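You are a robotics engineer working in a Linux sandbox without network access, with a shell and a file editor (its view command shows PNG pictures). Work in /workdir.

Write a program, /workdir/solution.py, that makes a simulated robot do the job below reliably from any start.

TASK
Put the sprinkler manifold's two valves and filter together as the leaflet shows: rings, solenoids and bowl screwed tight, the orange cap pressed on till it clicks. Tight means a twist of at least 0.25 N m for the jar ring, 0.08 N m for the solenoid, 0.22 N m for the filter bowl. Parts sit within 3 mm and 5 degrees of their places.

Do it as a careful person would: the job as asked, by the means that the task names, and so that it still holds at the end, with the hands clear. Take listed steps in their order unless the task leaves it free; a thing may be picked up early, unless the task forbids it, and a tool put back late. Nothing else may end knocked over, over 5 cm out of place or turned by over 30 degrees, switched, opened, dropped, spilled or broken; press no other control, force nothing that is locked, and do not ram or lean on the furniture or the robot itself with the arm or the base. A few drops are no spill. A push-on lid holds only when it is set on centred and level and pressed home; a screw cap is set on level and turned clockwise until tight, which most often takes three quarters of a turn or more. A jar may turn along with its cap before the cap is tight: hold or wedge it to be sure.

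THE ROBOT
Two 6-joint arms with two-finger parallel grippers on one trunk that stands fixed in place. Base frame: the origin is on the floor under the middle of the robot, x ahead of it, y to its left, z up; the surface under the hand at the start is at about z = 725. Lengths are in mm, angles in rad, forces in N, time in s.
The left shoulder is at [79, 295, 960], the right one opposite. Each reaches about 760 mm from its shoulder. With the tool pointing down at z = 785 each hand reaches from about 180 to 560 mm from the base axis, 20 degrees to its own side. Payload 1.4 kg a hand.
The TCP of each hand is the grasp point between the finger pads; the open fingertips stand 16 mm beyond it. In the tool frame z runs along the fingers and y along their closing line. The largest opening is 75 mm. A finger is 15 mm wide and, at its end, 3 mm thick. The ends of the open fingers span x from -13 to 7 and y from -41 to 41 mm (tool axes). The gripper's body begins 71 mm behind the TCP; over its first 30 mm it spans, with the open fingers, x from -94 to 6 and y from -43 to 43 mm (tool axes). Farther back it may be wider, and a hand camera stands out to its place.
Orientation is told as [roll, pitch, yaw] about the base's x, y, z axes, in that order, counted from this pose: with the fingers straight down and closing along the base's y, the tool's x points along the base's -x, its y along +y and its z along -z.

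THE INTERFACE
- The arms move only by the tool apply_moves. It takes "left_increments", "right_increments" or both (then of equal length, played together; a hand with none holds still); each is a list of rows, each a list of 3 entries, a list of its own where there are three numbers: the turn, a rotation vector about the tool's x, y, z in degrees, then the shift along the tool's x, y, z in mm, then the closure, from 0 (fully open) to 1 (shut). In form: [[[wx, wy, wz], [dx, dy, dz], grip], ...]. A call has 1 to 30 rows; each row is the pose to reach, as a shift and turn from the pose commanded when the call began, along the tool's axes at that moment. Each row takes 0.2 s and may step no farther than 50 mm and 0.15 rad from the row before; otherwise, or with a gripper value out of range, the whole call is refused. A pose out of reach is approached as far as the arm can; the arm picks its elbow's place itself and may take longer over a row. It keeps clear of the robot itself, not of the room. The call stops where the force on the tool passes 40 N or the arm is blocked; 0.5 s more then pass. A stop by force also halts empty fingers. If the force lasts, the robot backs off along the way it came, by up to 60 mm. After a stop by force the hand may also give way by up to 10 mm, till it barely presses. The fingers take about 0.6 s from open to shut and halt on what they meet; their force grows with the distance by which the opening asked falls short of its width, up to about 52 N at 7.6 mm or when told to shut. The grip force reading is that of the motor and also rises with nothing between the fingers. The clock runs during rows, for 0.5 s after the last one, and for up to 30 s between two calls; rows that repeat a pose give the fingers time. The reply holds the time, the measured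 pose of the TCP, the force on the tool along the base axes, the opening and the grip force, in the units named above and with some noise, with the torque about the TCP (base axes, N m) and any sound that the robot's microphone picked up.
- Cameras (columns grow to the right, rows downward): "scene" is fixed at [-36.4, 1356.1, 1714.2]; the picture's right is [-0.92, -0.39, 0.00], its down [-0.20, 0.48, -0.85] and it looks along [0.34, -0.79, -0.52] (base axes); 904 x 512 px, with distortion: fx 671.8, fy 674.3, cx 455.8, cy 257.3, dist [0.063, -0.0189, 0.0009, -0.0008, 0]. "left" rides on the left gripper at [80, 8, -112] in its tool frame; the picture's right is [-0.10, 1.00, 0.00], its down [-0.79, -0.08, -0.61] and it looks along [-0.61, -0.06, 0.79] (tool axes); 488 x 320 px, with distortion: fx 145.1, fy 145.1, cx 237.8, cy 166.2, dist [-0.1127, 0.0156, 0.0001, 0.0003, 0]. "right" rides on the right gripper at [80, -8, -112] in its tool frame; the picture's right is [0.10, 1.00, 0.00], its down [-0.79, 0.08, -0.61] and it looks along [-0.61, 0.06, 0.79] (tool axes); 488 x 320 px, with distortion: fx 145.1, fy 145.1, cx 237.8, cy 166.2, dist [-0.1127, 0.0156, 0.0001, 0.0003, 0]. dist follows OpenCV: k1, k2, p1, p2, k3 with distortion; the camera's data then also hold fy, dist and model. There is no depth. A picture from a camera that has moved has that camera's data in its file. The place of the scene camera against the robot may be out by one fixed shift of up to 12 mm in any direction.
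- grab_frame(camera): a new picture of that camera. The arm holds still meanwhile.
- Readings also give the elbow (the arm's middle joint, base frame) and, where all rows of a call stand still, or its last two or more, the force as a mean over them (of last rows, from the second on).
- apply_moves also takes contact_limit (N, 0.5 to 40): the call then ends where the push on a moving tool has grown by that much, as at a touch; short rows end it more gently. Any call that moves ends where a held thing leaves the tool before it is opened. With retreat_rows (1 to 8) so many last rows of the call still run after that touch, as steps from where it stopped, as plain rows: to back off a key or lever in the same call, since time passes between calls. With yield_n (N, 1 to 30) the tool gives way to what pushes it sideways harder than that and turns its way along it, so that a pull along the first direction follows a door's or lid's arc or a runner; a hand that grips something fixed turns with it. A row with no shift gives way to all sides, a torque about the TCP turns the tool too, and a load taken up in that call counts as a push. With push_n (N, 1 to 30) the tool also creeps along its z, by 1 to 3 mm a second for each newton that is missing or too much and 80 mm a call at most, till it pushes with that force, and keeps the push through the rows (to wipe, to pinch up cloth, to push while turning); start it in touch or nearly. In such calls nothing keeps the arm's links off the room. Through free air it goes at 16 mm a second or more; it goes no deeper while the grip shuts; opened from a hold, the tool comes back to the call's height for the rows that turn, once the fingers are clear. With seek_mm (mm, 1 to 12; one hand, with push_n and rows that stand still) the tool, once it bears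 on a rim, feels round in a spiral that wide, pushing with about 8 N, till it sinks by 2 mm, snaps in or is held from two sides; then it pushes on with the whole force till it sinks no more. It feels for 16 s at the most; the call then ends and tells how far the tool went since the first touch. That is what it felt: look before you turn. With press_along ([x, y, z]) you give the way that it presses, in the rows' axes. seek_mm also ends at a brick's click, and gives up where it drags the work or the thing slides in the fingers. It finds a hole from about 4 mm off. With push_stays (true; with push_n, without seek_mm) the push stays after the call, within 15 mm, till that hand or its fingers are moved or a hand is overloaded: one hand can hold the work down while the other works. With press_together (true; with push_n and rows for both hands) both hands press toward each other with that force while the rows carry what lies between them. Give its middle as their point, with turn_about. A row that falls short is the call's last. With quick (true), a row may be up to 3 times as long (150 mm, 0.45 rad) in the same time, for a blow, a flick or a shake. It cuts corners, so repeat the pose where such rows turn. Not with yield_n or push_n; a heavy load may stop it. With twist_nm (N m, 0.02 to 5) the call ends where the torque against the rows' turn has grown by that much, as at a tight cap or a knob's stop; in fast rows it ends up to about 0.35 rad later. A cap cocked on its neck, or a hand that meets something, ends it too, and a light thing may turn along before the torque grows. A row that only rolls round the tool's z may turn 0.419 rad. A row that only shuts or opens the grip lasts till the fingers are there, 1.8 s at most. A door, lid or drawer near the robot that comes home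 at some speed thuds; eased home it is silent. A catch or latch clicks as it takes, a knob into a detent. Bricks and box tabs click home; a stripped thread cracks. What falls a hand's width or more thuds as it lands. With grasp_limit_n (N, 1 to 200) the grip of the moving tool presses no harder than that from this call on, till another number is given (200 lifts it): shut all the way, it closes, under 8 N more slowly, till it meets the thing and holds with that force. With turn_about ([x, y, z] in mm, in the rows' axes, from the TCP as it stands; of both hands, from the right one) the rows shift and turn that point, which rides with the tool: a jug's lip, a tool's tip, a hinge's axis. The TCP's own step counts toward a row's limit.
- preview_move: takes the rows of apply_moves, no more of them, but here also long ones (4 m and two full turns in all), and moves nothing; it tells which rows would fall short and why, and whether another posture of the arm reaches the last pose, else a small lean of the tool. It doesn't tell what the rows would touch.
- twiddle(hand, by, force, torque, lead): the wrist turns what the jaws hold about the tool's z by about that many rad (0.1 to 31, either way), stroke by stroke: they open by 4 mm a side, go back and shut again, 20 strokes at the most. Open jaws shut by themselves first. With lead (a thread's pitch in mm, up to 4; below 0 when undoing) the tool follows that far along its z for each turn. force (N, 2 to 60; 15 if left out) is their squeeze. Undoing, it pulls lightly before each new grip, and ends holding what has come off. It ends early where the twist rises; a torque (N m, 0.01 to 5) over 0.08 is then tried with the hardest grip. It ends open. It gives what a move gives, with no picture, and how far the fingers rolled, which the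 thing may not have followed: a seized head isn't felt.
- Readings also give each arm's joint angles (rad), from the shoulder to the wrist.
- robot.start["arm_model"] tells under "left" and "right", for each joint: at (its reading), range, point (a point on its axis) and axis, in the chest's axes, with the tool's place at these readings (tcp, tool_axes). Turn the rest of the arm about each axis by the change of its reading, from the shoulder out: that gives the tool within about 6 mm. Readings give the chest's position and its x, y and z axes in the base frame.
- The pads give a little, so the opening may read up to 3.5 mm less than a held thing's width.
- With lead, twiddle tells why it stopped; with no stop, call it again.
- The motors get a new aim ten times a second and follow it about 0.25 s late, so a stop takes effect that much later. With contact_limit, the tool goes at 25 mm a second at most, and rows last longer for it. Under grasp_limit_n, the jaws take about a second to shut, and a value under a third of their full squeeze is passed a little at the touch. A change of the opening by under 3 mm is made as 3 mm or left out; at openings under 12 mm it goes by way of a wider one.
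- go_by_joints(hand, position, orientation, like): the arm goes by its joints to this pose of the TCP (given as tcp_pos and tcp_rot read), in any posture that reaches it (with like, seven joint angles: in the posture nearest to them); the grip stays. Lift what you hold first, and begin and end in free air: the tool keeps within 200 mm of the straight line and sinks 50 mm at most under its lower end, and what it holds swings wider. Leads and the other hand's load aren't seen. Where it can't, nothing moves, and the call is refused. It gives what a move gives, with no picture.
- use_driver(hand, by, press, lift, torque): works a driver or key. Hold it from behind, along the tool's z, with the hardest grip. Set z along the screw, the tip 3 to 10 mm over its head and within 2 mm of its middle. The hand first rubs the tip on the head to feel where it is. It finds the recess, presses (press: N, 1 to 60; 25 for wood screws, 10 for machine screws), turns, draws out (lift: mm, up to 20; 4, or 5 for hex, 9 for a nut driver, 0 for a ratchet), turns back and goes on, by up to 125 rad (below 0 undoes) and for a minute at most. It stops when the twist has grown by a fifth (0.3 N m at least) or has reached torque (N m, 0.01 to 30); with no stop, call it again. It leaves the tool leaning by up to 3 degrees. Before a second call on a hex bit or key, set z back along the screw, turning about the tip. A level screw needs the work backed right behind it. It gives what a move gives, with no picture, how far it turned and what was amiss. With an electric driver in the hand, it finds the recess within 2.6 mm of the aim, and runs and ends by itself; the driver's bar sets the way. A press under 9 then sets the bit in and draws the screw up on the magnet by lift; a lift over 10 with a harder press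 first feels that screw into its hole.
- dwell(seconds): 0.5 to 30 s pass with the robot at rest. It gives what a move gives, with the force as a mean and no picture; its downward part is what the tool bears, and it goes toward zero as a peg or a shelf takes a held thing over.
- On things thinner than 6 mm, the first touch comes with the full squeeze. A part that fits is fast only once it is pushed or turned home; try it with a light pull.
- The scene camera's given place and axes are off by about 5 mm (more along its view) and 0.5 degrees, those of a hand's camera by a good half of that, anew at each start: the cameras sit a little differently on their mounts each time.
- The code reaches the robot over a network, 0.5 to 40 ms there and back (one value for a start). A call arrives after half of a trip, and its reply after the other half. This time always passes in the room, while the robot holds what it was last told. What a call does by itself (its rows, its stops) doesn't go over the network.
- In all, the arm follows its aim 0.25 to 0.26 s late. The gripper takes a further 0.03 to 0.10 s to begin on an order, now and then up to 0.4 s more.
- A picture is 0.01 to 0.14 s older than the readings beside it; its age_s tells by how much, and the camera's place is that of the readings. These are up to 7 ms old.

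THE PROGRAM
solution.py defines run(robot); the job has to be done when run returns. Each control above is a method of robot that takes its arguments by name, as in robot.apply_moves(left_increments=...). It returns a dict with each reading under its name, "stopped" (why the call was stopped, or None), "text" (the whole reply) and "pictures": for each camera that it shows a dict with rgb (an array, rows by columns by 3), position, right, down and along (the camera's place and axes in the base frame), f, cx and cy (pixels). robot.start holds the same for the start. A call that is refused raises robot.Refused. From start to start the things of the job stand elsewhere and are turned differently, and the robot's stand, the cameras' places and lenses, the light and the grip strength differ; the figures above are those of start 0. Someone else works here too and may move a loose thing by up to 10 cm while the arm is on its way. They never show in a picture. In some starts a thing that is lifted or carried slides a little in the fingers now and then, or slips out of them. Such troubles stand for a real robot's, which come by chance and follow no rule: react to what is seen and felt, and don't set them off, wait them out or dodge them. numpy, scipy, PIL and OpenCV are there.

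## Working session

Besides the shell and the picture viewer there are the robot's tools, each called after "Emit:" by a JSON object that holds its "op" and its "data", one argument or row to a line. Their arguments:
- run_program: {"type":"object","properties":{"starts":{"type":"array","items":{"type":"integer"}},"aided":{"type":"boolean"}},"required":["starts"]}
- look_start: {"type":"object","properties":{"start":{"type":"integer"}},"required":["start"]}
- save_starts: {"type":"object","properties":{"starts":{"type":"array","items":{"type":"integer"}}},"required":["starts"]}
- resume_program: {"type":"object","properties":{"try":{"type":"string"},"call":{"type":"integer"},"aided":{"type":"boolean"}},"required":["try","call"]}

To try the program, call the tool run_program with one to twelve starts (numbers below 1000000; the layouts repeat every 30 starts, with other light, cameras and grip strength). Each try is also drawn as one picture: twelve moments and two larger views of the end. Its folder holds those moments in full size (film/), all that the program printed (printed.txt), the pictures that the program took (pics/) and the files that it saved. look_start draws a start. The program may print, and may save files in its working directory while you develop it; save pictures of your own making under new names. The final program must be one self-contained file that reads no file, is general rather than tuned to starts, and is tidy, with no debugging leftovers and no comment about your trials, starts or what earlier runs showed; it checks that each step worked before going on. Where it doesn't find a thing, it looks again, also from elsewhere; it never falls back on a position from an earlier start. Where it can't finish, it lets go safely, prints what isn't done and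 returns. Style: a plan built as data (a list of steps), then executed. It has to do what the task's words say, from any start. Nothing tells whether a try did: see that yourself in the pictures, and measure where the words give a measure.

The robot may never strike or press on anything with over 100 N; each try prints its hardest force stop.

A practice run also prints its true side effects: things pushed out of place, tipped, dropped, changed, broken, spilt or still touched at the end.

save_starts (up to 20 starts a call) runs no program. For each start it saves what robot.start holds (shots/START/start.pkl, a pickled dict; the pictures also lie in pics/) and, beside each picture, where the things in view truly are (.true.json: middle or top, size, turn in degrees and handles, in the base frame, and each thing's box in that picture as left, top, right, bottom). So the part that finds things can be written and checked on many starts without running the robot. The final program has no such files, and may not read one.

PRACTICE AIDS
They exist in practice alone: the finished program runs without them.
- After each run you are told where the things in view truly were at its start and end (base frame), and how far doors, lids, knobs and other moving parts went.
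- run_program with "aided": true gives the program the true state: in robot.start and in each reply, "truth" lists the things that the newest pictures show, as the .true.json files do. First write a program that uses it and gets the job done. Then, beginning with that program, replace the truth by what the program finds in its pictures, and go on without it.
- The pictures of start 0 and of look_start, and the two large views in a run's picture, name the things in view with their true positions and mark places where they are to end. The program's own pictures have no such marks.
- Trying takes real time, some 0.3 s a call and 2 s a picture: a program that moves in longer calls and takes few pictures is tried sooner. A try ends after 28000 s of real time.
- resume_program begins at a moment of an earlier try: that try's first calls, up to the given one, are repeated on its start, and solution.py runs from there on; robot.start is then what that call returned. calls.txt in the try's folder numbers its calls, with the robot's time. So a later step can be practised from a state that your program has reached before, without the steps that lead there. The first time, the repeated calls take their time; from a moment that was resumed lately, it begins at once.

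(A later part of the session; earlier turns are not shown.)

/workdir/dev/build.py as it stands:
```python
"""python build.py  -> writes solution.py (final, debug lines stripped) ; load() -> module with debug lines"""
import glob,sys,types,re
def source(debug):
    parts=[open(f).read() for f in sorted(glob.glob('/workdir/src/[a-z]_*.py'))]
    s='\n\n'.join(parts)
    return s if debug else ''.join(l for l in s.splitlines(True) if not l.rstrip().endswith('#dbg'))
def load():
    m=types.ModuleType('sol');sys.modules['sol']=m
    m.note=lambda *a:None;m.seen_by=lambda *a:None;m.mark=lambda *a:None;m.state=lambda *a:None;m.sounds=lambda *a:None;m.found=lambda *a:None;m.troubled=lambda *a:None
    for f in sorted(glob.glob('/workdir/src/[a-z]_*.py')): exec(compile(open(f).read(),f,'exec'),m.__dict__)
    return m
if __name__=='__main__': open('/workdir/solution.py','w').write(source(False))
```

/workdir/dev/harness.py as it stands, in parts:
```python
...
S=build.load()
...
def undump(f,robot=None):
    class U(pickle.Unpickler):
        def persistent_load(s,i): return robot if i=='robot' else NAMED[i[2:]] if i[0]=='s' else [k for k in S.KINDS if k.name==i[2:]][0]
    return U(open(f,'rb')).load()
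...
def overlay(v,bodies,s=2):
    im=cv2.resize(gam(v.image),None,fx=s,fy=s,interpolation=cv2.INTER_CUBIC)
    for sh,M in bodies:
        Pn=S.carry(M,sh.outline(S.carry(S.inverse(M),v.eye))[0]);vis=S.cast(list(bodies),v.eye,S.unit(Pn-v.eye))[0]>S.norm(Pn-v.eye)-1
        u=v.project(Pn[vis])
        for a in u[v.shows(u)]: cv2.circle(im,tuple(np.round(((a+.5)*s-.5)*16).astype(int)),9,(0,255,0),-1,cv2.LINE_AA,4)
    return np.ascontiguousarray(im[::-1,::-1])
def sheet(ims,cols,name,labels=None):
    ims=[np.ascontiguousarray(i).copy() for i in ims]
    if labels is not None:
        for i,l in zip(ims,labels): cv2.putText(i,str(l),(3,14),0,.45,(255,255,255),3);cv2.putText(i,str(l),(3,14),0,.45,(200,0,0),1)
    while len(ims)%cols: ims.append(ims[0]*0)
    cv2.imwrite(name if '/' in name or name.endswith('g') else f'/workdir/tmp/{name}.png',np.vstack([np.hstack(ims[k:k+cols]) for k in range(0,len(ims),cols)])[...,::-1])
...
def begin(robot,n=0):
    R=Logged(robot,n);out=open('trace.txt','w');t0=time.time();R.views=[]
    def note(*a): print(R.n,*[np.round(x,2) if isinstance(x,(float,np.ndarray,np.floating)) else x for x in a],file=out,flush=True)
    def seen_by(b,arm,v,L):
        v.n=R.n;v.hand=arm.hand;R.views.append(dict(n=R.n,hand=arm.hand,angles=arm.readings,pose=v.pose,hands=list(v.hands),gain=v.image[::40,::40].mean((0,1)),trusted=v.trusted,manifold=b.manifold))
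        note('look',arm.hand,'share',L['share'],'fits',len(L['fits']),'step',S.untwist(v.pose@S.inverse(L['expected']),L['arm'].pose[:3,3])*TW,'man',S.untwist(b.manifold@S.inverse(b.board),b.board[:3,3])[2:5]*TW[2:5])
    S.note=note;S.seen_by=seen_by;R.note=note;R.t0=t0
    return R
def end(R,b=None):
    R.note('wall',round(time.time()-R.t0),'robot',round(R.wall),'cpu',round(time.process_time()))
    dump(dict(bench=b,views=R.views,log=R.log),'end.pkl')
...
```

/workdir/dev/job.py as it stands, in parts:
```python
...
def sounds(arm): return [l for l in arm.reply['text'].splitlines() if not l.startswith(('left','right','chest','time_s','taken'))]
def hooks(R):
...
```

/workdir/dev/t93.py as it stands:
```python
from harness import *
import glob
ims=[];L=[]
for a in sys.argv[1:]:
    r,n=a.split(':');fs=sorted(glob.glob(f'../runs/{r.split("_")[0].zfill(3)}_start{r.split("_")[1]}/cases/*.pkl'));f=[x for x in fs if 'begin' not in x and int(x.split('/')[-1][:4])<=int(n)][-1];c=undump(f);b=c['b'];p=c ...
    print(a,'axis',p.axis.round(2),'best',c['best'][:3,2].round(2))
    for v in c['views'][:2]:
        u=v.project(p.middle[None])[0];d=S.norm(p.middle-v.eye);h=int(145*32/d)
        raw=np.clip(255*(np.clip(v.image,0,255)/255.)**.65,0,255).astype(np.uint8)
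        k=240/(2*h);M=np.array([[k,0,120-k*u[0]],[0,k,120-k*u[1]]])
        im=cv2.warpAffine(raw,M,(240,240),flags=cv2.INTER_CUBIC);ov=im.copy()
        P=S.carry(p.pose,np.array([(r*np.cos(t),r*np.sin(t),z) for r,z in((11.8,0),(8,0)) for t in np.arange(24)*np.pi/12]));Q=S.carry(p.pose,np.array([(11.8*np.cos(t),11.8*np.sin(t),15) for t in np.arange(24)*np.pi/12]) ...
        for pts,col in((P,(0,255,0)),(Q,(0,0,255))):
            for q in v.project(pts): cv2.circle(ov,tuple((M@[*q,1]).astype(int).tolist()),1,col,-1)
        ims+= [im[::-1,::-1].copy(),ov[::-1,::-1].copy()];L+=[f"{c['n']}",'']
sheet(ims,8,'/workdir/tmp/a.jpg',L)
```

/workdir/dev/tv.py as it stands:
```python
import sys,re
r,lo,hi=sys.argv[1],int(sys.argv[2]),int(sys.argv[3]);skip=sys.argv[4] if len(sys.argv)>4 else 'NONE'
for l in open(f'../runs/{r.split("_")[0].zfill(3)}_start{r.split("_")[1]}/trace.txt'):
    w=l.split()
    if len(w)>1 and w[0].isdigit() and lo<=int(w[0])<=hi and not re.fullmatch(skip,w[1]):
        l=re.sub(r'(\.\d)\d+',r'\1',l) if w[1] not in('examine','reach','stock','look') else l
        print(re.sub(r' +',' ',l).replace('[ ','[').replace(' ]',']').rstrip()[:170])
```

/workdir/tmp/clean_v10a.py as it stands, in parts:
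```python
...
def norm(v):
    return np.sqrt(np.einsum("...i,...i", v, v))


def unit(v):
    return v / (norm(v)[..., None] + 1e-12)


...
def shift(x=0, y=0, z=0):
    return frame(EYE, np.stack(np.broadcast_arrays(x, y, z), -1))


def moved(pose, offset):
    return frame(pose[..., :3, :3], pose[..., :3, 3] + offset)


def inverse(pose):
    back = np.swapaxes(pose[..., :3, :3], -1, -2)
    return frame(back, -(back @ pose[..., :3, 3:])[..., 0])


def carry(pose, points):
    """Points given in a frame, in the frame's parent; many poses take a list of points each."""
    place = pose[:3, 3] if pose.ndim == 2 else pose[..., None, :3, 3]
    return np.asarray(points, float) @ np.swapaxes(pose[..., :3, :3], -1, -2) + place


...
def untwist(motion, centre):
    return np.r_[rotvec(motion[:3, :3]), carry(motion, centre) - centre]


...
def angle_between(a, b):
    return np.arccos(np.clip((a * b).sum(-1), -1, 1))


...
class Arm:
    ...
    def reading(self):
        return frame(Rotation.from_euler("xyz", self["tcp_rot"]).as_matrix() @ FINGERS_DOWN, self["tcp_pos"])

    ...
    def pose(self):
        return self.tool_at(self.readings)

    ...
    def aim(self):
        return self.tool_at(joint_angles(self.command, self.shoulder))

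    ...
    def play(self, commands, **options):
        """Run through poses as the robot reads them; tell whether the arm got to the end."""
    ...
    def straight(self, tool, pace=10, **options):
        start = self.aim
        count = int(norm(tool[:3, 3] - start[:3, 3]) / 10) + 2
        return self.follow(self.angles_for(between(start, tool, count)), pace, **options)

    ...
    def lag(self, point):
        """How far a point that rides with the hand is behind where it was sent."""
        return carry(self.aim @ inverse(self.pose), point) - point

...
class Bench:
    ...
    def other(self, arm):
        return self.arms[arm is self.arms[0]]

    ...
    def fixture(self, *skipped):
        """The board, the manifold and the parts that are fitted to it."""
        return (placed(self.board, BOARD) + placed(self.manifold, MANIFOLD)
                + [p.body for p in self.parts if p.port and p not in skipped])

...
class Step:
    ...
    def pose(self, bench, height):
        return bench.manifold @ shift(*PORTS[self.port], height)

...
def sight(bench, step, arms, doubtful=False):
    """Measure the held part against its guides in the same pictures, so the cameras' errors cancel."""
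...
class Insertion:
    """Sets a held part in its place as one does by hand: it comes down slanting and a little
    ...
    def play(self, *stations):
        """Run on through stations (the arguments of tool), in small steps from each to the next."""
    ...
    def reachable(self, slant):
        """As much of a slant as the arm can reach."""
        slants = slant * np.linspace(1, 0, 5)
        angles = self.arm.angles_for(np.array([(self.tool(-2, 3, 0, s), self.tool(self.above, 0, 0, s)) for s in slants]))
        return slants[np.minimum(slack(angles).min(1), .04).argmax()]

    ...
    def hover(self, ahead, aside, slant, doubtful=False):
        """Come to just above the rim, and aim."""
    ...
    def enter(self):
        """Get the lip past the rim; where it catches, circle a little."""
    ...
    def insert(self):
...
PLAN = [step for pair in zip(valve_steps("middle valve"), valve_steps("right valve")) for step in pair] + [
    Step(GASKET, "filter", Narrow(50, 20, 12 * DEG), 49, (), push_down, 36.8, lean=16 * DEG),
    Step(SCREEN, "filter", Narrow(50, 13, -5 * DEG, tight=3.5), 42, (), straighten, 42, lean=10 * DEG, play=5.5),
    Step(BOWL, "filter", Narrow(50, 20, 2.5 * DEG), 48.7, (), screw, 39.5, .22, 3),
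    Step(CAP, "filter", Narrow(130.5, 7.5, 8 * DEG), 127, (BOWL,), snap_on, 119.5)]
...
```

```bash
cd /workdir/dev; python tv.py 30_7 510 700 'look|miss|guide|refit|route|drag|turn|screw|hold|shut|STEP|BEGIN|press' | cut -c1-130 | head -50; for s in 104 100; do echo == $s; n=$(grep "BEGIN 2 " ../runs/030_start$s/trace.txt | head -1 | awk '{print $1}'); python tv.py 30_$s $n 700 'look|miss|guide|refit|route|drag|turn|screw|hold|shut|STEP|BEGIN|press' | cut -c1-130 | head -70; done
```

```text
513 entry [-4.5 -0.5 136.6 -8.0 -1.4] lag [0.6 0.6 0.2]
514 enter [-1.1 0.6 130.3 -0.9 -0.0] lag [-1.1 0.6 -2.7]
515 circled [-1.4 -0.3 130.3 -0.9 -0.2] lag [-1.1 0.0 -3.4]
519 held err [2.0 0.2 0.4] tilt 8 8
523 entry [-1.0 0.5 138.9 -8.0 -1.4] lag [-0.3 0.7 -1.9]
524 enter [1.1 1.0 130.5 -1.0 0.1] lag [-0.5 0.3 -4.4]
525 circled [1.7 0.1 129.8 -1.0 -0.1] lag [-1.5 -0.1 -4.]
529 held err [2.7 0.1 -0.3] tilt 8 8
533 entry [-0.8 -0.9 138.0 -8.0 -1.2] lag [-0.1 0.2 -1.6]
534 enter [2.2 0.6 129.3 -0.8 -0.0] lag [-1.7 0.7 -3.0]
535 circled [1.1 0.4 129.7 -1.0 -0.4] lag [-1.4 -0.3 -3.9]
536 put back the orange cap does not go in
540 held err [0.1 -0.3 -0.0] tilt 90 89
544 TROUBLE orange cap Blocked('the orange cap does not go in') insert<put_in<bring<bring
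550 examine filter bowl (40,85,83.8) t0 q0.24 sh0.38 e1.10 TRUE t0 err(0.6,-1.0,-1.2)
555 examine orange cap (-107,-229,11.9) t90 q0.71 sh0.45 e1.00 TRUE t90 err(0.1,-0.3,-0.1)
555 plan orange cap [('right', 80, 5.2, [0.0, 0.0, 1.0, 559.1, 133.2, 864.0])]
558 reach orange cap (-107,-229,11.9) t90 q0.65 sh0.45 e1.00 rival1.0 d0.5 TRUE t90 err(-0.4,-0.1,-0.1)
568 held err [2.6 0.3 1.7] tilt 8 8
572 held err [2.3 0.6 1.6] tilt 8 8
576 entry [-1.2 -0.6 136.0 -7.8 -1.3] lag [-0.5 0.8 -1.3]
577 enter [0.8 1.1 129.0 -0.9 -0.3] lag [-1.0 0.0 -4.1]
578 circled [0.6 0.7 128.8 -0.5 -0.3] lag [-0.9 -0.7 -3.7]
582 held err [2.3 0.2 1.8] tilt 8 9
586 entry [-0.6 -1.3 135.6 -7.8 -1.2] lag [-0.7 1.4 -0.8]
587 enter [1.9 0.5 129.8 -1.4 -0.6] lag [-1.4 0.3 -4.5]
588 circled [0.4 0.1 130.6 -0.9 -0.5] lag [-0.9 0.0 -5.2]
592 held err [3.3 -0.1 2.3] tilt 0 1
596 entry [-1.1 0.1 134.3 -0.0 0.0] lag [0.8 0.4 -0.2]
597 enter [0.4 1.4 132.4 -0.8 -0.7] lag [-0.1 -0.4 -6.3]
598 circled [0.7 0.5 132.0 -1.1 -1.1] lag [-0.7 -0.3 -6.0]
602 held err [2.3 0.1 1.3] tilt 8 9
606 entry [-0.3 -0.0 134.4 -7.9 -1.2] lag [0.7 0.7 0.1]
607 enter [3.6 0.9 128.0 -1.1 -0.1] lag [-1.5 0.4 -2.5]
618 examine orange cap (39,86,126.4) t2 q0.59 sh0.39 e1.10 TRUE t0 err(-0.1,-0.1,-0.6)
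620 wall 2034 robot 1801 cpu 102
== 104
224 examine filter bowl (39,87,84.7) t1 q0.32 sh0.45 e1.10 TRUE t0 err(0.2,-0.1,-0.3)
229 examine orange cap (-175,-161,-4.0) t180 q0.76 sh0.44 e1.00 TRUE t180 err(0.5,0.8,1.0)
229 plan orange cap [('left', -130, 7.2, [-0.0, -1.0, 0.0, 282.0, 157.5, 736.8]), ('left', 60, 3.4, [-0.0, 0.0, 1.0, 611.7, 26.1, 
233 reach orange cap (-175,-163,-4.0) t180 q0.64 sh0.39 e1.00 rival1.0 d2.2 TRUE t180 err(1.3,-1.2,1.0)
241 stopped left stopped in row 3 (left hand): the held thing left the tool; the commanded pose is now the
241 put back the orange cap slipped out of the fingers
241 TROUBLE orange cap Slipped('the orange cap slipped out of the fingers') play<follow<travel<set_down<bring<bring
246 examine orange cap (-288,180,-2.4) t178 q0.54 sh0.26 e0.55 TRUE t180 err(0.3,-0.3,2.6)
246 plan orange cap [('right', -130, 7.2, [0.0, 1.0, 0.0, 342.0, -157.5, 736.8]), ('right', 65, 4.0, [-0.0, 0.0, 1.0, 612.8, 26.3,
250 reach orange cap (-284,180,-4.6) t176 q0.58 sh0.21 e0.55 rival1.4 d4.0 TRUE t180 err(3.6,-0.1,0.4)
260 held err [-0.1 2.6 3.6] tilt 90 92
268 examine orange cap (-238,-92,-0.0) t90 q0.75 sh0.37 e1.00 TRUE t90 err(1.1,0.2,-0.0)
268 plan orange cap [('right', 65, 4.0, [-0.0, 0.0, 1.0, 612.1, 26.3, 864.0])]
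271 reach orange cap (-239,-92,-0.0) t90 q0.64 sh0.35 e1.00 rival1.2 d1.5 TRUE t90 err(-0.2,-0.4,-0.0)
280 held err [2.6 0.8 0.8] tilt 8 8
285 held err [3.8 1.3 1.0] tilt 8 7
289 entry [-2.1 -0.7 135.5 -6.9 -4.1] lag [0.8 0.6 -0.6]
290 enter [1.9 1.3 128.9 -0.9 -0.7] lag [-1.2 -0.7 -3.5]
291 circled [0.6 0.8 129.6 -0.8 -0.6] lag [-1.3 -0.5 -4.2]
295 held err [3.4 1.1 0.4] tilt 7 7
299 entry [-1.4 -1.0 136.6 -7.0 -4.0] lag [0.5 0.1 -1.0]
300 enter [1.7 0.3 130. -0.9 -0.5] lag [-0.8 -0.5 -4.0]
301 circled [1.2 -0.4 129.8 -1.0 -0.4] lag [-1.3 0.2 -4.1]
305 held err [2.2 0.0 0.9] tilt 0 1
308 entry [-0.5 -0.3 134.0 0.0 -0.0] lag [0.2 0.5 -2.1]
309 enter [1.7 1.0 129.7 -0.7 -0.5] lag [-1.2 -0.4 -5.7]
310 circled [1.9 1.0 129.7 -1.3 -0.6] lag [-2.4 -1.1 -5.5]
314 held err [3.5 1.6 0.4] tilt 7 7
318 entry [0.5 0.0 135.6 -7.0 -4.] lag [0.8 -0.0 0.6]
319 enter [2.9 2.2 129.3 -0.6 -0.3] lag [0.1 -1.4 -2.6]
320 circled [3.9 0.8 129.0 -0.7 -0.3] lag [-1.2 -0.4 -2.1]
324 held err [2.8 1.3 0.4] tilt 8 8
328 entry [-3.3 -1.7 136.9 -7.0 -3.9] lag [0.3 0.2 -0.9]
329 enter [0.0 -0.1 130.3 -0.9 -0.4] lag [-0.9 -0.7 -3.9]
330 circled [-0.3 -1.1 129.9 -1.2 -0.5] lag [-2.0 -0.1 -3.9]
334 held err [2.7 1.1 1.0] tilt 8 7
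338 entry [-2.5 0.6 136.1 -7.1 -3.9] lag [0.2 0.3 -1.0]
339 enter [1.6 2.4 130.8 -0.7 -0.5] lag [-1.8 -0.7 -5.2]
340 circled [0.8 0.3 130.4 -0.9 -0.6] lag [-1.8 -0.5 -5.0]
344 held err [2.6 1.6 0.2] tilt 7 7
348 entry [-1.2 -2.0 137.3 -6.8 -3.9] lag [0.5 0.4 -1.9]
349 enter [2.0 1.3 129.0 -0.6 -0.3] lag [-1.1 -1.1 -3.7]
350 circled [1.1 -0.3 130.0 -0.9 -0.4] lag [-1.7 -0.3 -4.8]
351 put back the orange cap does not go in
355 held err [0.0 -0.0 1.2] tilt 90 90
359 TROUBLE orange cap Blocked('the orange cap does not go in') insert<put_in<bring<bring
364 examine filter bowl (39,87,84.4) t1 q0.31 sh0.43 e1.10 TRUE t0 err(0.2,-0.5,-0.6)
369 examine orange cap (-238,-91,0.0) t90 q0.76 sh0.38 e1.00 TRUE t90 err(0.9,0.8,0.0)
369 plan orange cap [('right', 80, 5.2, [-0.0, 0.0, 1.0, 611.8, 26.0, 864.0])]
372 reach orange cap (-239,-92,0.0) t90 q0.69 sh0.44 e1.00 rival1.1 d1.4 TRUE t90 err(-0.4,0.4,0.0)
380 held err [1.1 1.1 0.8] tilt 8 8
385 held err [1.4 1.2 1.1] tilt 8 8
387 entry [-1.3 -1.8 134.9 -4.3 -6.8] lag [0.1 1.0 -0.8]
388 enter [1.1 1.1 129.1 -0.8 -1.0] lag [-0.9 -0.5 -4.3]
389 circled [1.7 -1.5 128.5 -0.8 -0.2] lag [-2.6 1.7 -3.6]
393 held err [0.6 1.5 1.1] tilt 8 8
395 entry [-1.1 -1.2 136.2 -3.9 -6.9] lag [0.0 0.2 -1.2]
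396 enter [0.8 1.4 129.2 -0.8 -0.9] lag [-0.4 -1.4 -4.1]
397 circled [1.7 -0.8 128.6 -0.8 -0.3] lag [-2.1 0.6 -3.4]
401 held err [1.8 2.9 1.4] tilt 0 0
402 entry [-0.1 -0.3 133.7 -0. -0.0] lag [-0.7 -0.3 1.0]
403 enter [0.5 -0.8 130.8 -0.1 -0.1] lag [-1.2 0.7 -4.0]
404 circled [0.2 0.0 131.0 -0.7 -0.3] lag [-1.1 0.2 -4.1]
408 held err [0.8 1.8 1.0] tilt 8 8
412 entry [0.5 0.3 135.7 -3.9 -7.1] lag [0.0 0.8 -0.7]
413 enter [1.9 2.6 125.6 -0.2 -0.6] lag [0.0 -0.2 -0.1]
424 examine orange cap (40,86,126.0) t2 q0.56 sh0.28 e1.10 TRUE t0 err(0.5,-0.4,-1.0)
426 wall 1341 robot 1144 cpu 75
== 100
220 examine filter bowl (39,86,83.9) t1 q0.27 sh0.37 e1.10 TRUE t0 err(0.8,-0.3,-2.1)
225 examine orange cap (-170,-314,-4.1) t180 q0.71 sh0.53 e1.00 TRUE t180 err(0.7,-0.4,0.9)
225 plan orange cap [('left', -130, 7.2, [0.0, 1.0, 0.0, 287.0, 288.5, 736.8]), ('left', 60, 3.4, [-0.0, -0.0, 1.0, 570.7, 81.8, 8
229 reach orange cap (-169,-314,-4.1) t180 q0.07 sh0.24 e1.00 rival1.3 d0.8 TRUE t180 err(1.5,-0.2,0.9)
237 held err [0.2 0.0 1.2] tilt 90 91
245 stopped left out of reach
245 TROUBLE orange cap Trouble('the arm was stopped on its way') travel<look_at<look_closely<locate
249 stopped left out of reach
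249 TROUBLE orange cap Trouble('the arm was stopped on its way') travel<look_at<look_closely<locate
253 stopped left out of reach
253 TROUBLE orange cap Trouble('the arm was stopped on its way') travel<look_at<look_closely<locate
258 examine orange cap (-255,292,0.2) t90 q0.74 sh0.31 e1.00 TRUE t90 err(-2.4,-0.5,0.2)
258 plan orange cap [('left', 60, 3.4, [-0.0, 0.0, 1.0, 570.9, 81.5, 864.0])]
261 reach orange cap (-254,292,0.2) t90 q0.72 sh0.44 e1.00 rival1.0 d1.6 TRUE t90 err(-0.8,-0.4,0.2)
272 held err [3.5 -3.4 0.1] tilt 8 8
276 held err [3.2 -1.4 0.9] tilt 7 8
280 entry [-2.1 0.9 136. -7.5 2.7] lag [0.9 -0.2 0.0]
281 enter [3.7 0.2 129.4 -1.2 -0.0] lag [-2.3 0.2 -2.0]
282 circled [1.9 -1.0 129.9 -1.2 0.0] lag [-2.5 1.0 -3.4]
286 held err [3.0 -1.3 1.0] tilt 8 8
290 entry [-0.9 1.3 134.9 -7.5 2.4] lag [0.4 -0.7 0.9]
291 enter [2.8 -0.4 128.1 -1.0 -0.] lag [-0.9 0.2 -0.6]
304 examine orange cap (39,85,127.6) t1 q0.72 sh0.48 e1.10 TRUE t0 err(0.9,-0.9,-0.4)
306 wall 978 robot 780 cpu 71
```

```bash
cd /workdir/dev; python t93.py 30_7:234 30_7:237 30_7:336 30_7:339 30_7:463 30_7:479
```

```text
30_7:234 axis [-0.15  0.99  0.  ] best [0.1 1.  0. ]
30_7:237 axis [0.1 1.  0. ] best [0.07 1.   0.  ]
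30_7:336 axis [0.1 1.  0. ] best [0.13 0.99 0.  ]
30_7:339 axis [0.13 0.99 0.  ] best [0.12 0.99 0.  ]
30_7:463 axis [-0.13 -0.02  0.99] best [-0.13 -0.02  0.99]
30_7:479 axis [-0.13 -0.03  0.99] best [-0.13 -0.03  0.99]
```

View /workdir/tmp/a.jpg

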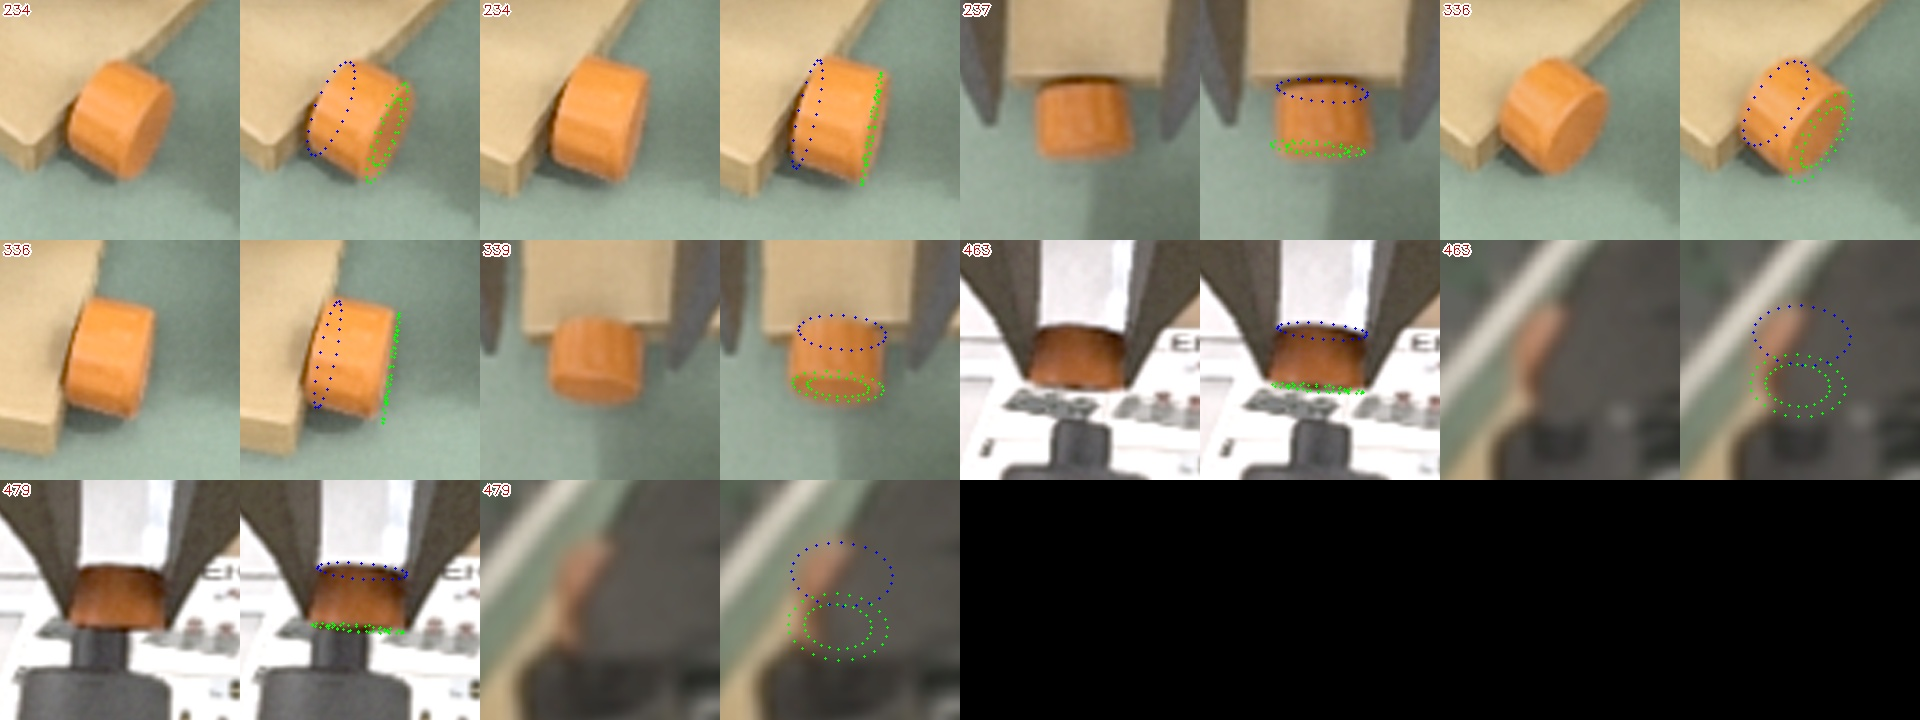

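```bash
cd /workdir/dev; grep -n "def true_pose" -A12 harness.py util.py model.py 2>/dev/null | head -24; cat > t95.py <<'E'
from harness import *
import glob
for run in sorted(glob.glob('../runs/030_*')):
  out=[]
  for f in sorted(glob.glob(f'{run}/cases/*hold.pkl')):
    c=undump(f)
    if c['part'].kind.name!='orange cap' or len(c['views'])<2 or not c['truth']: continue
    b=c['b'];p=c['part'];arm=[a for a in b.arms if a.part is p][0];T=arm.pose;fw=S.unit(T[:3,2]*[1,1,0]);e=p.middle-c['truth']['at']
    v=c['views'][0];out.append((round(np.degrees(S.angle_between(arm.hold[:3,2],-S.Z))),round(e@fw,1),round(e@np.cross(S.Z,fw),1),round(e[2],1),'T' if v.trusted else 'u',int(S.norm(c['views'][1].eye-p.middle))))
  print(run[-8:],len(out),' '.join('(%d: %.1f %.1f %.1f %s %d)'%o for o in (out[1:3]+out[9::8])))
E
python t95.py
```

```text
harness.py:83:def true_pose(t):
harness.py-84-    """truth gives no heading for the axis of a lying part: yaw is that of its x or y axis"""
harness.py-85-    k=KIND[t['name']];c=np.array(t['centre'],float);h=np.radians(t['yaw']);tl=np.radians(t['tilt'])
harness.py-86-    L=54 if k is S.SOLENOID else k.length
harness.py-87-    return [S.frame(S.turn(S.Z,h+d)@S.turn(S.Y,tl),c)@S.shift(z=-L/2) for d in (np.arange(24)*np.pi/12 if 3<t['tilt']<177 else [0])]
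harness.py-88-def seed_parts(b,views,truth):
harness.py-89-    T={(t['name'],tuple(t['centre'])):t for t in truth if 'size' in t and t['name'] in KIND}
harness.py-90-    g=[t for t in T.values() if t['name']=='gasket'][0]['centre'];b.W=b.board@S.inverse(S.shift(g[0]+8,g[1]+212,737))
harness.py-91-    for t in T.values():
harness.py-92-        k=KIND[t['name']];c=S.carry(b.W,t['centre']);V=sorted([v for v in views if v.shows(v.project(c),8)],key=lambda v:S.norm(v.eye-c))[:5];best=[]
harness.py-93-        for M in true_pose(t):
harness.py-94-            M=b.W@M
harness.py-95-            if views:
_start10 2 (50: -0.4 -0.2 0.9 T 278)
start100 3 (60: 3.5 -0.3 1.0 T 331) (60: 3.3 -0.3 1.1 T 333)
start104 13 (65: 4.0 -0.8 1.0 T 273) (65: 3.6 -0.7 0.5 T 275) (80: 1.8 -0.6 1.1 T 223)
start110 3 (40: 1.3 -0.1 0.3 T 329) (40: 0.9 -0.1 0.4 T 330)
start120 2 (50: 0.9 0.2 -1.4 T 279)
start134 2 (60: 1.3 0.2 -0.1 T 330)
_start14 2 (60: 1.5 -0.4 0.3 T 330)
start143 5 (55: -0.7 -2.1 -0.4 T 223) (55: -0.3 -3.1 -0.5 T 221)
0_start3 4 (60: -0.0 -0.5 -0.1 T 279) (60: 0.2 -0.9 0.3 T 278)
0_start5 2 (41: 1.0 -0.6 -0.3 T 275)
_start53 4 (55: -0.6 -2.0 -0.5 T 224) (55: -0.9 -1.6 -0.5 T 222)
0_start7 29 (70: -0.1 0.7 -0.7 T 276) (70: 0.6 -0.3 -0.3 T 276) (80: -0.4 -0.2 -0.2 T 227) (65: 2.3 -0.6 -0.1 T 334) (80: 2.4 0.2 1.6 T 279)
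```

```bash
cd /workdir/dev; cat > t96.py <<'E'
from harness import *
import glob
ims=[];L=[]
for r,k in (('143',2),('104',2),('100',1),('7',17)):
    fs=[f for f in sorted(glob.glob(f'../runs/030_start{r}/cases/*hold.pkl'))];cs=[]
    for f in fs:
        c=undump(f)
        if c['part'].kind.name=='orange cap' and len(c['views'])==2: cs.append(c)
    c=cs[k];b=c['b'];v=c['views'][0];p=c['part']
    o=overlay(v,b.fixture()+[p.body]);h,w=o.shape[:2];print(o.shape,r,c['n'],(p.middle-c['truth']['at']).round(1),b.manifold[:3,3]-b.board[:3,3])
    ims.append(cv2.resize(o,(900,590),interpolation=cv2.INTER_AREA));L.append(r)
sheet(ims,2,'/workdir/tmp/a.jpg',L)
E
python t96.py; n=$(grep "BEGIN 2 " ../runs/030_start143/trace.txt | head -1 | awk '{print $1}'); python tv.py 30_143 $n 700 'miss|refit|route|drag|turn|screw|shut|STEP|BEGIN|press' | cut -c1-150 | sed -n 8,40p
```

```text
(640, 976, 3) 143 263 [ 3.1 -0.2 -0.5] [ 0.22 -0.62  0.  ]
(640, 976, 3) 104 295 [3.4 1.1 0.5] [-0.57 -0.31 -0.  ]
(640, 976, 3) 100 276 [ 3.2 -1.4  1. ] [-0.01 -1.61  0.  ]
(640, 976, 3) 7 469 [ 2.4 -0.2 -0.1] [-0.41 -0.92  0.  ]
239 reach orange cap (-152,-208,-0.1) t90 q0.77 sh0.36 e1.00 rival1.0 d1.1 TRUE t90 err(2.1,1.0,-0.1)
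244 look right share 0.63 fits 1 step [0.06 0.37 -0.16 -1.59 -0.42 -0.44] man [-0.03 0.99 -0.46]
248 look right share 0.63 fits 1 step [0.49 0.24 -0.03 0.26 -1.84 0.18] man [0.08 0.87 -0.44]
249 look left share 0.47 fits 1 step [-0.01 0.11 -0.2 0.46 -2.01 -0.93] man [0.42 0.78 -0.5]
249 guide [0.0 -0.1 -0.1]
249 guide [0.0 0.3 -0.0]
249 hold [-5. -11. -11. -11. -11. -11. -11.] [-0.1 -0.7 -0.5 -0.0]
249 held err [2.7 1.3 -0.1] tilt 8 9
253 look right share 0.66 fits 1 step [0.21 0.15 0.12 -0.87 0.49 -0.21] man [0.51 0.71 -0.32]
254 look left share 0.47 fits 1 step [-0.01 0.02 0.01 0.15 0.03 -0.29] man [0.66 0.6 -0.51]
254 guide [-0.1 0.0 -0.]
254 guide [0.2 0.2 0.2]
254 hold [-4. -9. -9. -9. -9. -9. -9.] [-0.1 -1.2 -0.4 0.2]
254 held err [2.1 -0.6 -0.4] tilt 8 9
257 entry [-0.4 -1.8 135.1 -0.0 -8.] lag [-0.3 1.5 1.0]
258 enter [1.9 1.3 129.0 -0.5 -0.7] lag [-2.2 0.4 -2.2]
259 circled [0.2 -0.3 129.9 -0.5 -0.7] lag [-2.0 1.3 -2.9]
262 look right share 0.67 fits 1 step [0.12 0.27 -0.01 -0.67 0.34 -0.6] man [0.74 0.53 -0.36]
263 look left share 0.47 fits 1 step [-0.02 0.07 0.03 0.69 0.35 -0.34] man [0.85 0.22 -0.62]
263 guide [-0.3 -0.0 -0.0]
263 guide [0.1 0.1 0.1]
263 hold [-5. -9. -9. -9. -9. -9. -10.] [-0.1 -1.1 -0.2 0.3]
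263 held err [3.0 -0.2 -0.5] tilt 8 9
267 entry [-0.6 -1.9 136.2 -0.2 -7.9] lag [0.0 1.4 1.0]
268 enter [1.4 0.7 129.5 -0.2 -1.1] lag [-1.8 0.8 -1.8]
269 circled [0.1 0.1 130.3 -0.4 -1.] lag [-1.6 1.0 -2.7]
272 look right share 0.68 fits 1 step [0.05 0.26 -0.16 -0.54 -1.13 -1.42] man [0.89 0.18 -0.59]
273 look left share 0.49 fits 1 step [0. 0. 0.06 0.02 0.26 -0.3] man [0.92 0.01 -0.77]
273 guide [-0.1 0.2 0.0]
273 guide [0.2 0.2 0.1]
273 hold [-7. -11. -11. -11. -11. -11. -11.] [-0.1 -1.1 -0.4 0.0]
273 held err [2.4 0.7 -0.1] tilt 1 2
277 entry [-1.5 -0.5 132.9 0.0 0.0] lag [0.3 2.1 2.6]
```

View /workdir/tmp/a.jpg

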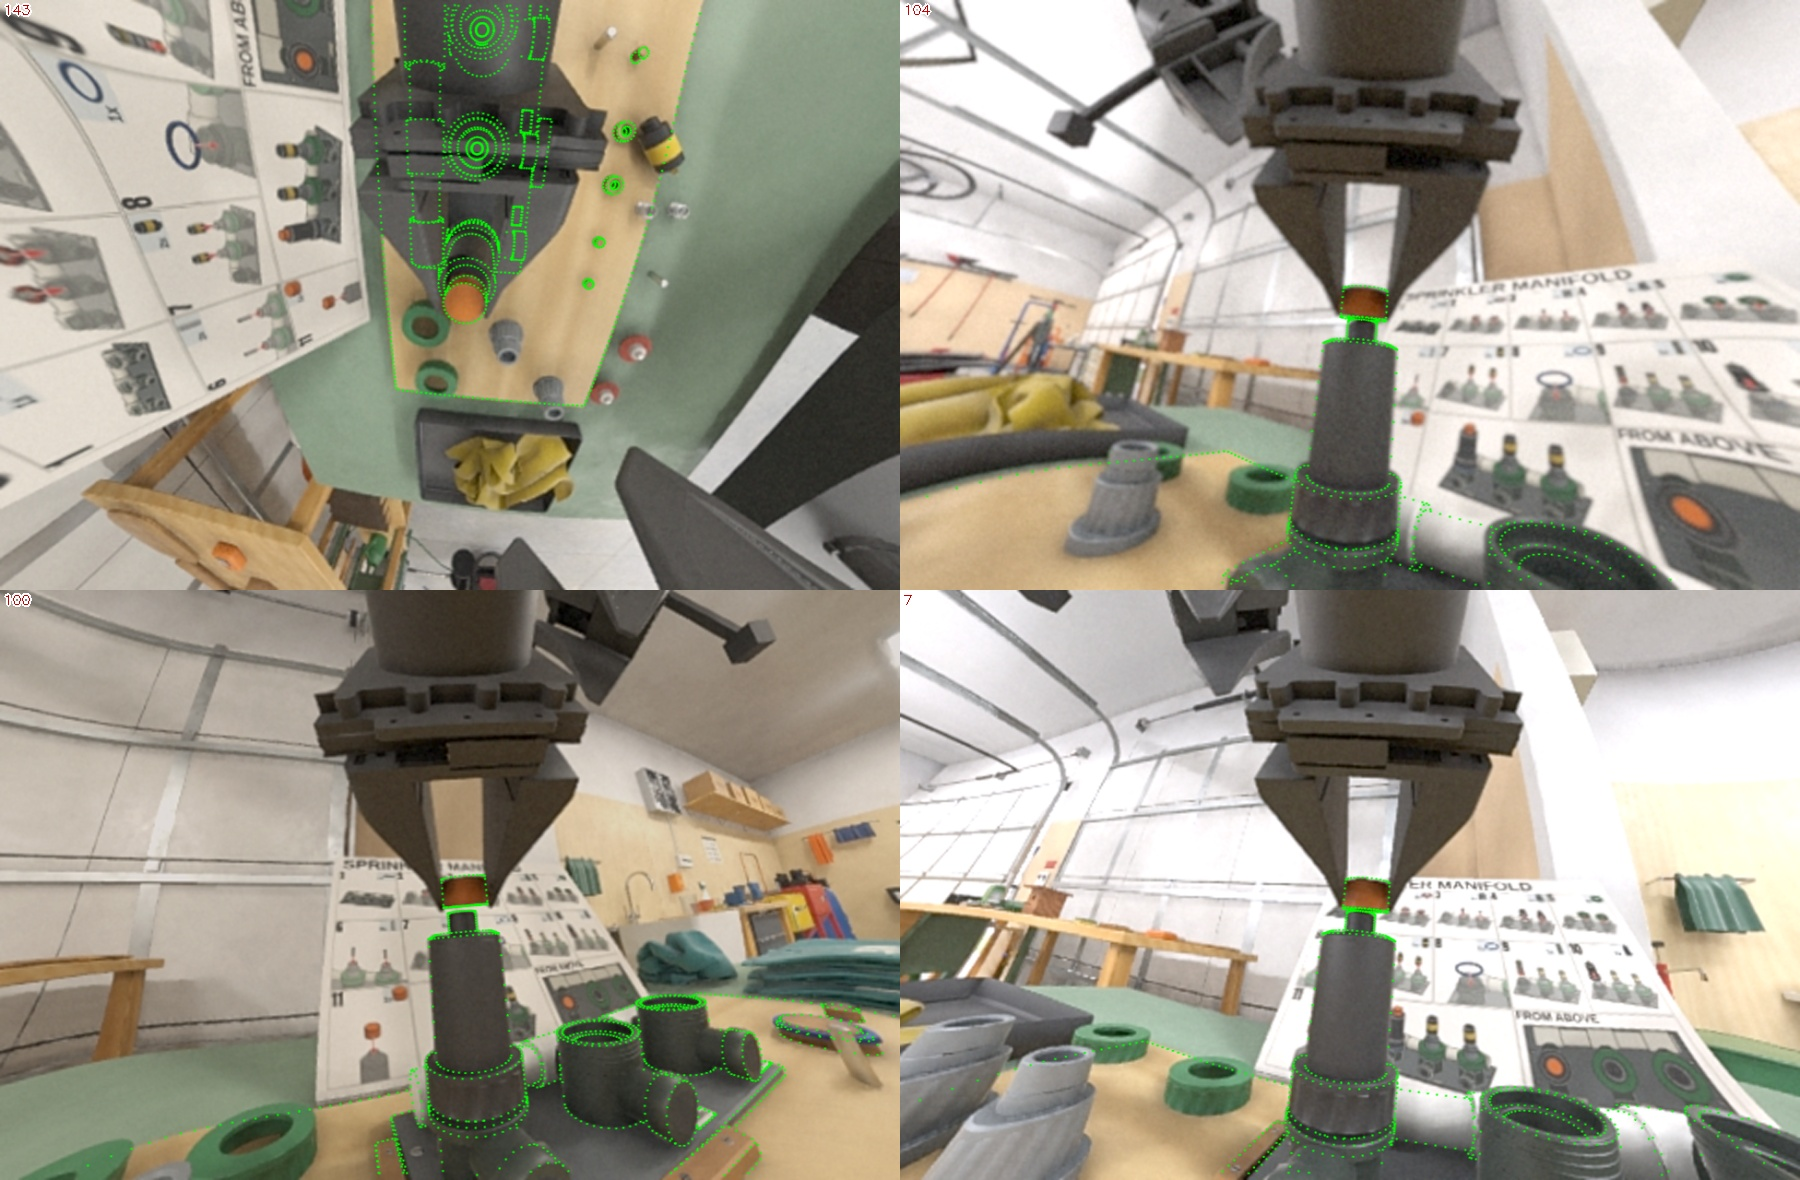

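```bash
cd /workdir; grep -l "seek_mm" -r dev tmp --include=*.py | head; grep -n "seek_mm" dev/*.py | cut -c1-220 | head; grep -il "seek\|first touch" runs/*/trace.txt runs/*/printed.txt 2>/dev/null | head; ls /workdir; ls *.md notes* 2>/dev/null; grep -h "enter \[\|circled \[" runs/030_start*/trace.txt | wc -l
```

```text
dev
pics
runs
shots
solution.py
src
start0
tmp
151
```

```bash
cd /workdir; grep -n "push_n\|yield_n" dev/*.py | cut -c1-200 | head
```

```text
(no output)
```

```bash
cd /workdir/dev; sed -n 1,82p harness.py | cut -c1-260; for a in 104:285 7:469 143:254 100:276; do grep "^${a#*:} " ../runs/030_start${a%:*}/calls.txt; done
```

```text
import sys,os,time,pickle,traceback,io,json
os.environ.setdefault('OMP_NUM_THREADS','1')
import numpy as np,cv2
import build
np.set_printoptions(precision=2,suppress=True,linewidth=220)
S=build.load()
class Logged:
    """wraps the robot: counts calls, keeps readings and truth"""
    def __init__(s,robot,n=0):
        s.r=robot;s.start=robot.start;s.Refused=robot.Refused;s.n=n;s.log=[];s.truth=robot.start.get('truth');s.wall=0
    def __getattr__(s,name):
        if name.startswith('__'): raise AttributeError(name)
        f=getattr(s.r,name)
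        def call(**k):
            s.n+=1;t=time.time();r=f(**k);s.wall+=time.time()-t
            if r.get('truth'): s.truth=r['truth']
            s.log.append(dict({a:b for a,b in r.items() if a!='pictures'},n=s.n,call=name,args=k));s.lastpic=r.get('pictures') or getattr(s,'lastpic',None)
            return r
        return call
class P(pickle.Pickler):
    def persistent_id(s,o):
        if isinstance(o,Logged): return 'robot'
        if isinstance(o,S.Kind): return 'k:'+o.name
        if isinstance(o,(S.Lathe,S.Box)) and id(o) in SHAPES: return 's:'+SHAPES[id(o)]
    def reducer_override(s,o):
        if isinstance(o,S.View):
            d=dict(o.__dict__,colours=None);d['image']=cv2.imencode('.png',np.clip(o.image*.8+.5,0,255).astype(np.uint8))[1]
            return mkview,(d,)
        return NotImplemented
def mkview(d):
    v=S.View.__new__(S.View);v.__dict__.update(d);v.image=cv2.imdecode(d['image'],-1).astype(np.float32)/.8;return v
def named():
    d={'k'+k.name:k.shape for k in S.KINDS};d['link']=S.LINK
    d.update({f'f{i}':x for i,x in enumerate(S.FINGER_SHAPES)});d.update({f'p{i}':x[0] for i,x in enumerate(S.PALM)});return d
NAMED=named();SHAPES={id(v):k for k,v in NAMED.items()}
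def dump(o,f): P(open(f,'wb')).dump(o)
def undump(f,robot=None):
    class U(pickle.Unpickler):
        def persistent_load(s,i): return robot if i=='robot' else NAMED[i[2:]] if i[0]=='s' else [k for k in S.KINDS if k.name==i[2:]][0]
    return U(open(f,'rb')).load()
def gam(im,g=.7): return (255*(np.clip(im,0,255)/255.)**g).astype(np.uint8)
def closeup(v,c,half,px=300,bodies=(),others=None):
    o=v.eye;z=S.unit(np.array(c)-o);x=S.unit(np.cross(z,S.Z+1e-3));y=np.cross(z,x);d=S.norm(c-o)
    g=(np.arange(px)-px/2+.5)*half*2/px;Xs=c+g[None,:,None]*x+g[:,None,None]*y
    im=gam(cv2.remap(v.image,v.project(Xs).astype(np.float32),None,cv2.INTER_CUBIC))
    for k,(sh,M) in enumerate(bodies):
        Pn=S.carry(M,sh.outline(S.carry(S.inverse(M),o))[0]);vis=S.cast(list(bodies),o,S.unit(Pn-o))[0]>S.norm(Pn-o)-1
        q=Pn[vis]-o;u=np.c_[q@x,q@y]/(q@z)[:,None]*d*px/2/half+px/2-.5
        for a in u[(abs(u)<2000).all(1)]: cv2.circle(im,tuple(np.round(a*16).astype(int)),10,[(0,255,0),(255,0,255),(0,255,255)][min(k,2)],-1,cv2.LINE_AA,4)
    return im
def overlay(v,bodies,s=2):
    im=cv2.resize(gam(v.image),None,fx=s,fy=s,interpolation=cv2.INTER_CUBIC)
    for sh,M in bodies:
        Pn=S.carry(M,sh.outline(S.carry(S.inverse(M),v.eye))[0]);vis=S.cast(list(bodies),v.eye,S.unit(Pn-v.eye))[0]>S.norm(Pn-v.eye)-1
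        u=v.project(Pn[vis])
        for a in u[v.shows(u)]: cv2.circle(im,tuple(np.round(((a+.5)*s-.5)*16).astype(int)),9,(0,255,0),-1,cv2.LINE_AA,4)
    return np.ascontiguousarray(im[::-1,::-1])
def sheet(ims,cols,name,labels=None):
    ims=[np.ascontiguousarray(i).copy() for i in ims]
    if labels is not None:
        for i,l in zip(ims,labels): cv2.putText(i,str(l),(3,14),0,.45,(255,255,255),3);cv2.putText(i,str(l),(3,14),0,.45,(200,0,0),1)
    while len(ims)%cols: ims.append(ims[0]*0)
    cv2.imwrite(name if '/' in name or name.endswith('g') else f'/workdir/tmp/{name}.png',np.vstack([np.hstack(ims[k:k+cols]) for k in range(0,len(ims),cols)])[...,::-1])
TW=np.array([57.3]*3+[1]*3)
def begin(robot,n=0):
    R=Logged(robot,n);out=open('trace.txt','w');t0=time.time();R.views=[]
    def note(*a): print(R.n,*[np.round(x,2) if isinstance(x,(float,np.ndarray,np.floating)) else x for x in a],file=out,flush=True)
    def seen_by(b,arm,v,L):
        v.n=R.n;v.hand=arm.hand;R.views.append(dict(n=R.n,hand=arm.hand,angles=arm.readings,pose=v.pose,hands=list(v.hands),gain=v.image[::40,::40].mean((0,1)),trusted=v.trusted,manifold=b.manifold))
        note('look',arm.hand,'share',L['share'],'fits',len(L['fits']),'step',S.untwist(v.pose@S.inverse(L['expected']),L['arm'].pose[:3,3])*TW,'man',S.untwist(b.manifold@S.inverse(b.board),b.board[:3,3])[2:5]*TW[2:5])
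    S.note=note;S.seen_by=seen_by;R.note=note;R.t0=t0
    return R
def end(R,b=None):
    R.note('wall',round(time.time()-R.t0),'robot',round(R.wall),'cpu',round(time.process_time()))
    dump(dict(bench=b,views=R.views,log=R.log),'end.pkl')
def truth_of(i):
    T={}
    for c in ['scene','left','right']:
        for t in json.load(open(f'/workdir/shots/{i%30}/pics/000_{c}.true.json'))['things']:
            if 'size' in t: T[(t['name'],tuple(t['centre']))]=t
    return list(T.values())
KIND={k.name:k for k in S.KINDS};KIND['flush cap']=S.CAP
285 501.7 s grab_frame
469 840.7 s grab_frame
254 448.8 s grab_frame
276 505.0 s apply_moves
```

```bash
cd /workdir/dev; cat > e31.py <<'E'
from job import *
CASES={501.7:'104/cases/0285',840.7:'7/cases/0469',448.8:'143/cases/0254'}
def run(robot):
    R=begin(robot);t=robot.start['time_s'];f='/workdir/runs/030_start'+CASES[min(CASES,key=lambda k:abs(k-t))]+'_hold.pkl'
    c=undump(f,R);R.n=c['n'];R.g=c['g'];hooks(R);b=c['b'];step=S.PLAN[15];D=S.DEG
    arm=[a for a in b.arms if a.part][0];I=S.Insertion(b,step,arm,arm.aim);I.arms=[arm,b.other(arm)]
    say=S.note;S.note=lambda *a:None;S.state=lambda *a:None;S.mark=lambda *a:None;S.seen_by=lambda *a:None
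    def err():
        S.sight(b,step,I.arms);W=b.board@S.inverse(S.shift(R.g[0]+8,R.g[1]+212,737))
        T=[x for x in R.truth if x['name']=='flush cap'];e=arm.part.middle-S.carry(W,T[0]['centre']) if T else np.zeros(3);return np.array([e@I.forward,e@I.across,e[2]])
    e0=c['part'].middle-c['truth']['at'];e0=np.array([e0@I.forward,e0@I.across,e0[2]]);say('err',e0,'reach14',I.reachable(14*D)/D)
    tool=I.tool;off=np.zeros(2)
    I.tool=lambda up,ahead=0.,aside=0.,slant=0.,roll=0.:tool(up,ahead+off[0],aside+off[1],slant,roll)
    def v0():
        I.hover(-1.9,0,I.reachable(8*D));return I.enter()
    def gen(sl,short=3.5,over=4,dip=-3):
        def f():
            s=I.reachable(sl*D);I.hover(-short,0,s);I.play((dip,-short,0,s),(dip,over,0,s),(-4,over-1),(-4.5,1));return I.depth>2
        return f
    def seek():
        I.hover(0,0,0);I.play((1,));r=arm.play(np.array([arm.command]*2),push_n=6,seek_mm=5,press_along=(arm.reading[:3,:3].T@-S.Z).tolist());say('   ',*sounds(arm));arm.command=arm.reading;return I.depth>2
    try:
        for name,v in (('v0',v0),('g8',gen(8)),('g14',gen(14)),('seek',seek)):
            for o in ((-3.5,0),(0,0),(2.5,0),(0,2.2),(-3,-2.2)):
                off[:]=e0[:2]+o;I.bias=np.zeros(6);ok=v();d=I.depth;lag=arm.aim[:3,3]-arm.pose[:3,3]
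                arm.straight(S.moved(arm.aim,(max(I.depth,0)+10)*S.Z),5)
                say('TRY',name,o,bool(ok),'depth',d,'lag',lag@I.forward,'err',err(),'man',S.untwist(b.manifold@S.inverse(b.board),b.board[:3,3])[3:5])
                if d>8: return
    except Exception: say('CRASH',traceback.format_exc())
    finally: R.views=[];end(R,b)
E
cat > ../solution.py <<'E'
import sys; sys.path.insert(0,'/workdir/dev')
from e31 import run
E
python -c "import e31"
```

```text
(no output)
```

Emit:
{"op": "resume_program", "data": {
  "try": "030_start104",
  "call": 285,
  "aided": true
}}

```text
start 104: the program ran to its end; ended at 727 s after 173 calls; force stops 0; side effects: irr cap is still touched; picture: runs/031_start104/film.png
truly, at the start (base frame, mm): diaphragm middle [490.0, 230.0, 750.0], turned -90.0 degrees; spring middle [434.0, -100.0, 734.0], turned -24.0 degrees; bonnet middle [418.0, 249.0, 748.0], turned -8.0 degrees; plunger middle [400.0, -19.0, 740.0], turned -56.0 degrees; diaphragm middle [436.0, 124.0, 740.0], turned 76.0 degrees; spring middle [537.0, -137.0, 746.0], turned 100.0 degrees; bonnet middle [580.0, 154.0, 760.0], turned -90.0 degrees; plunger middle [481.0, -108.0, 752.0], turned 90.0 degrees; gasket middle [582.0, -262.0, 747.0], turned -90.0 degrees; filter screen middle [548.0, -322.0, 772.0], turned 141.0 degrees; jar ring middle [622.0, 240.0, 746.0], turned 62.0 degrees; solenoid middle [412.0, 31.0, 738.0], turned -123.0 degrees; jar ring middle [678.0, 146.0, 746.0], turned -90.0 degrees; solenoid middle [429.0, -339.0, 738.0], turned 173.0 degrees; filter bowl middle [672.0, -324.0, 759.0], turned 107.0 degrees; flush cap middle [414.0, -212.0, 732.0], turned -10.0 degrees
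truly, at the end (base frame, mm): diaphragm middle [491.0, 230.0, 750.0], turned -90.0 degrees; spring middle [434.0, -100.0, 734.0], turned -24.0 degrees; plunger middle [400.0, -19.0, 740.0], turned -56.0 degrees; diaphragm middle [436.0, 124.0, 740.0], turned 77.0 degrees; spring middle [538.0, -137.0, 746.0], turned 100.0 degrees; bonnet middle [581.0, 154.0, 760.0], turned -90.0 degrees; plunger middle [482.0, -108.0, 752.0], turned 90.0 degrees; gasket middle [582.0, -262.0, 747.0], turned -90.0 degrees; jar ring middle [623.0, 240.0, 746.0], turned 62.0 degrees; solenoid middle [412.0, 31.0, 738.0], turned -123.0 degrees; jar ring middle [679.0, 146.0, 746.0], turned -90.0 degrees; solenoid middle [429.0, -339.0, 738.0], turned 173.0 degrees; filter bowl middle [629.0, 36.0, 823.0], turned -116.0 degrees; flush cap middle [628.0, 36.0, 872.0], turned -70.0 degrees; sprinkler manifold middle [635.0, -50.0, 763.0], turned -90.0 degrees; manifold board middle [591.0, -50.0, 738.0], turned -90.0 degrees
```

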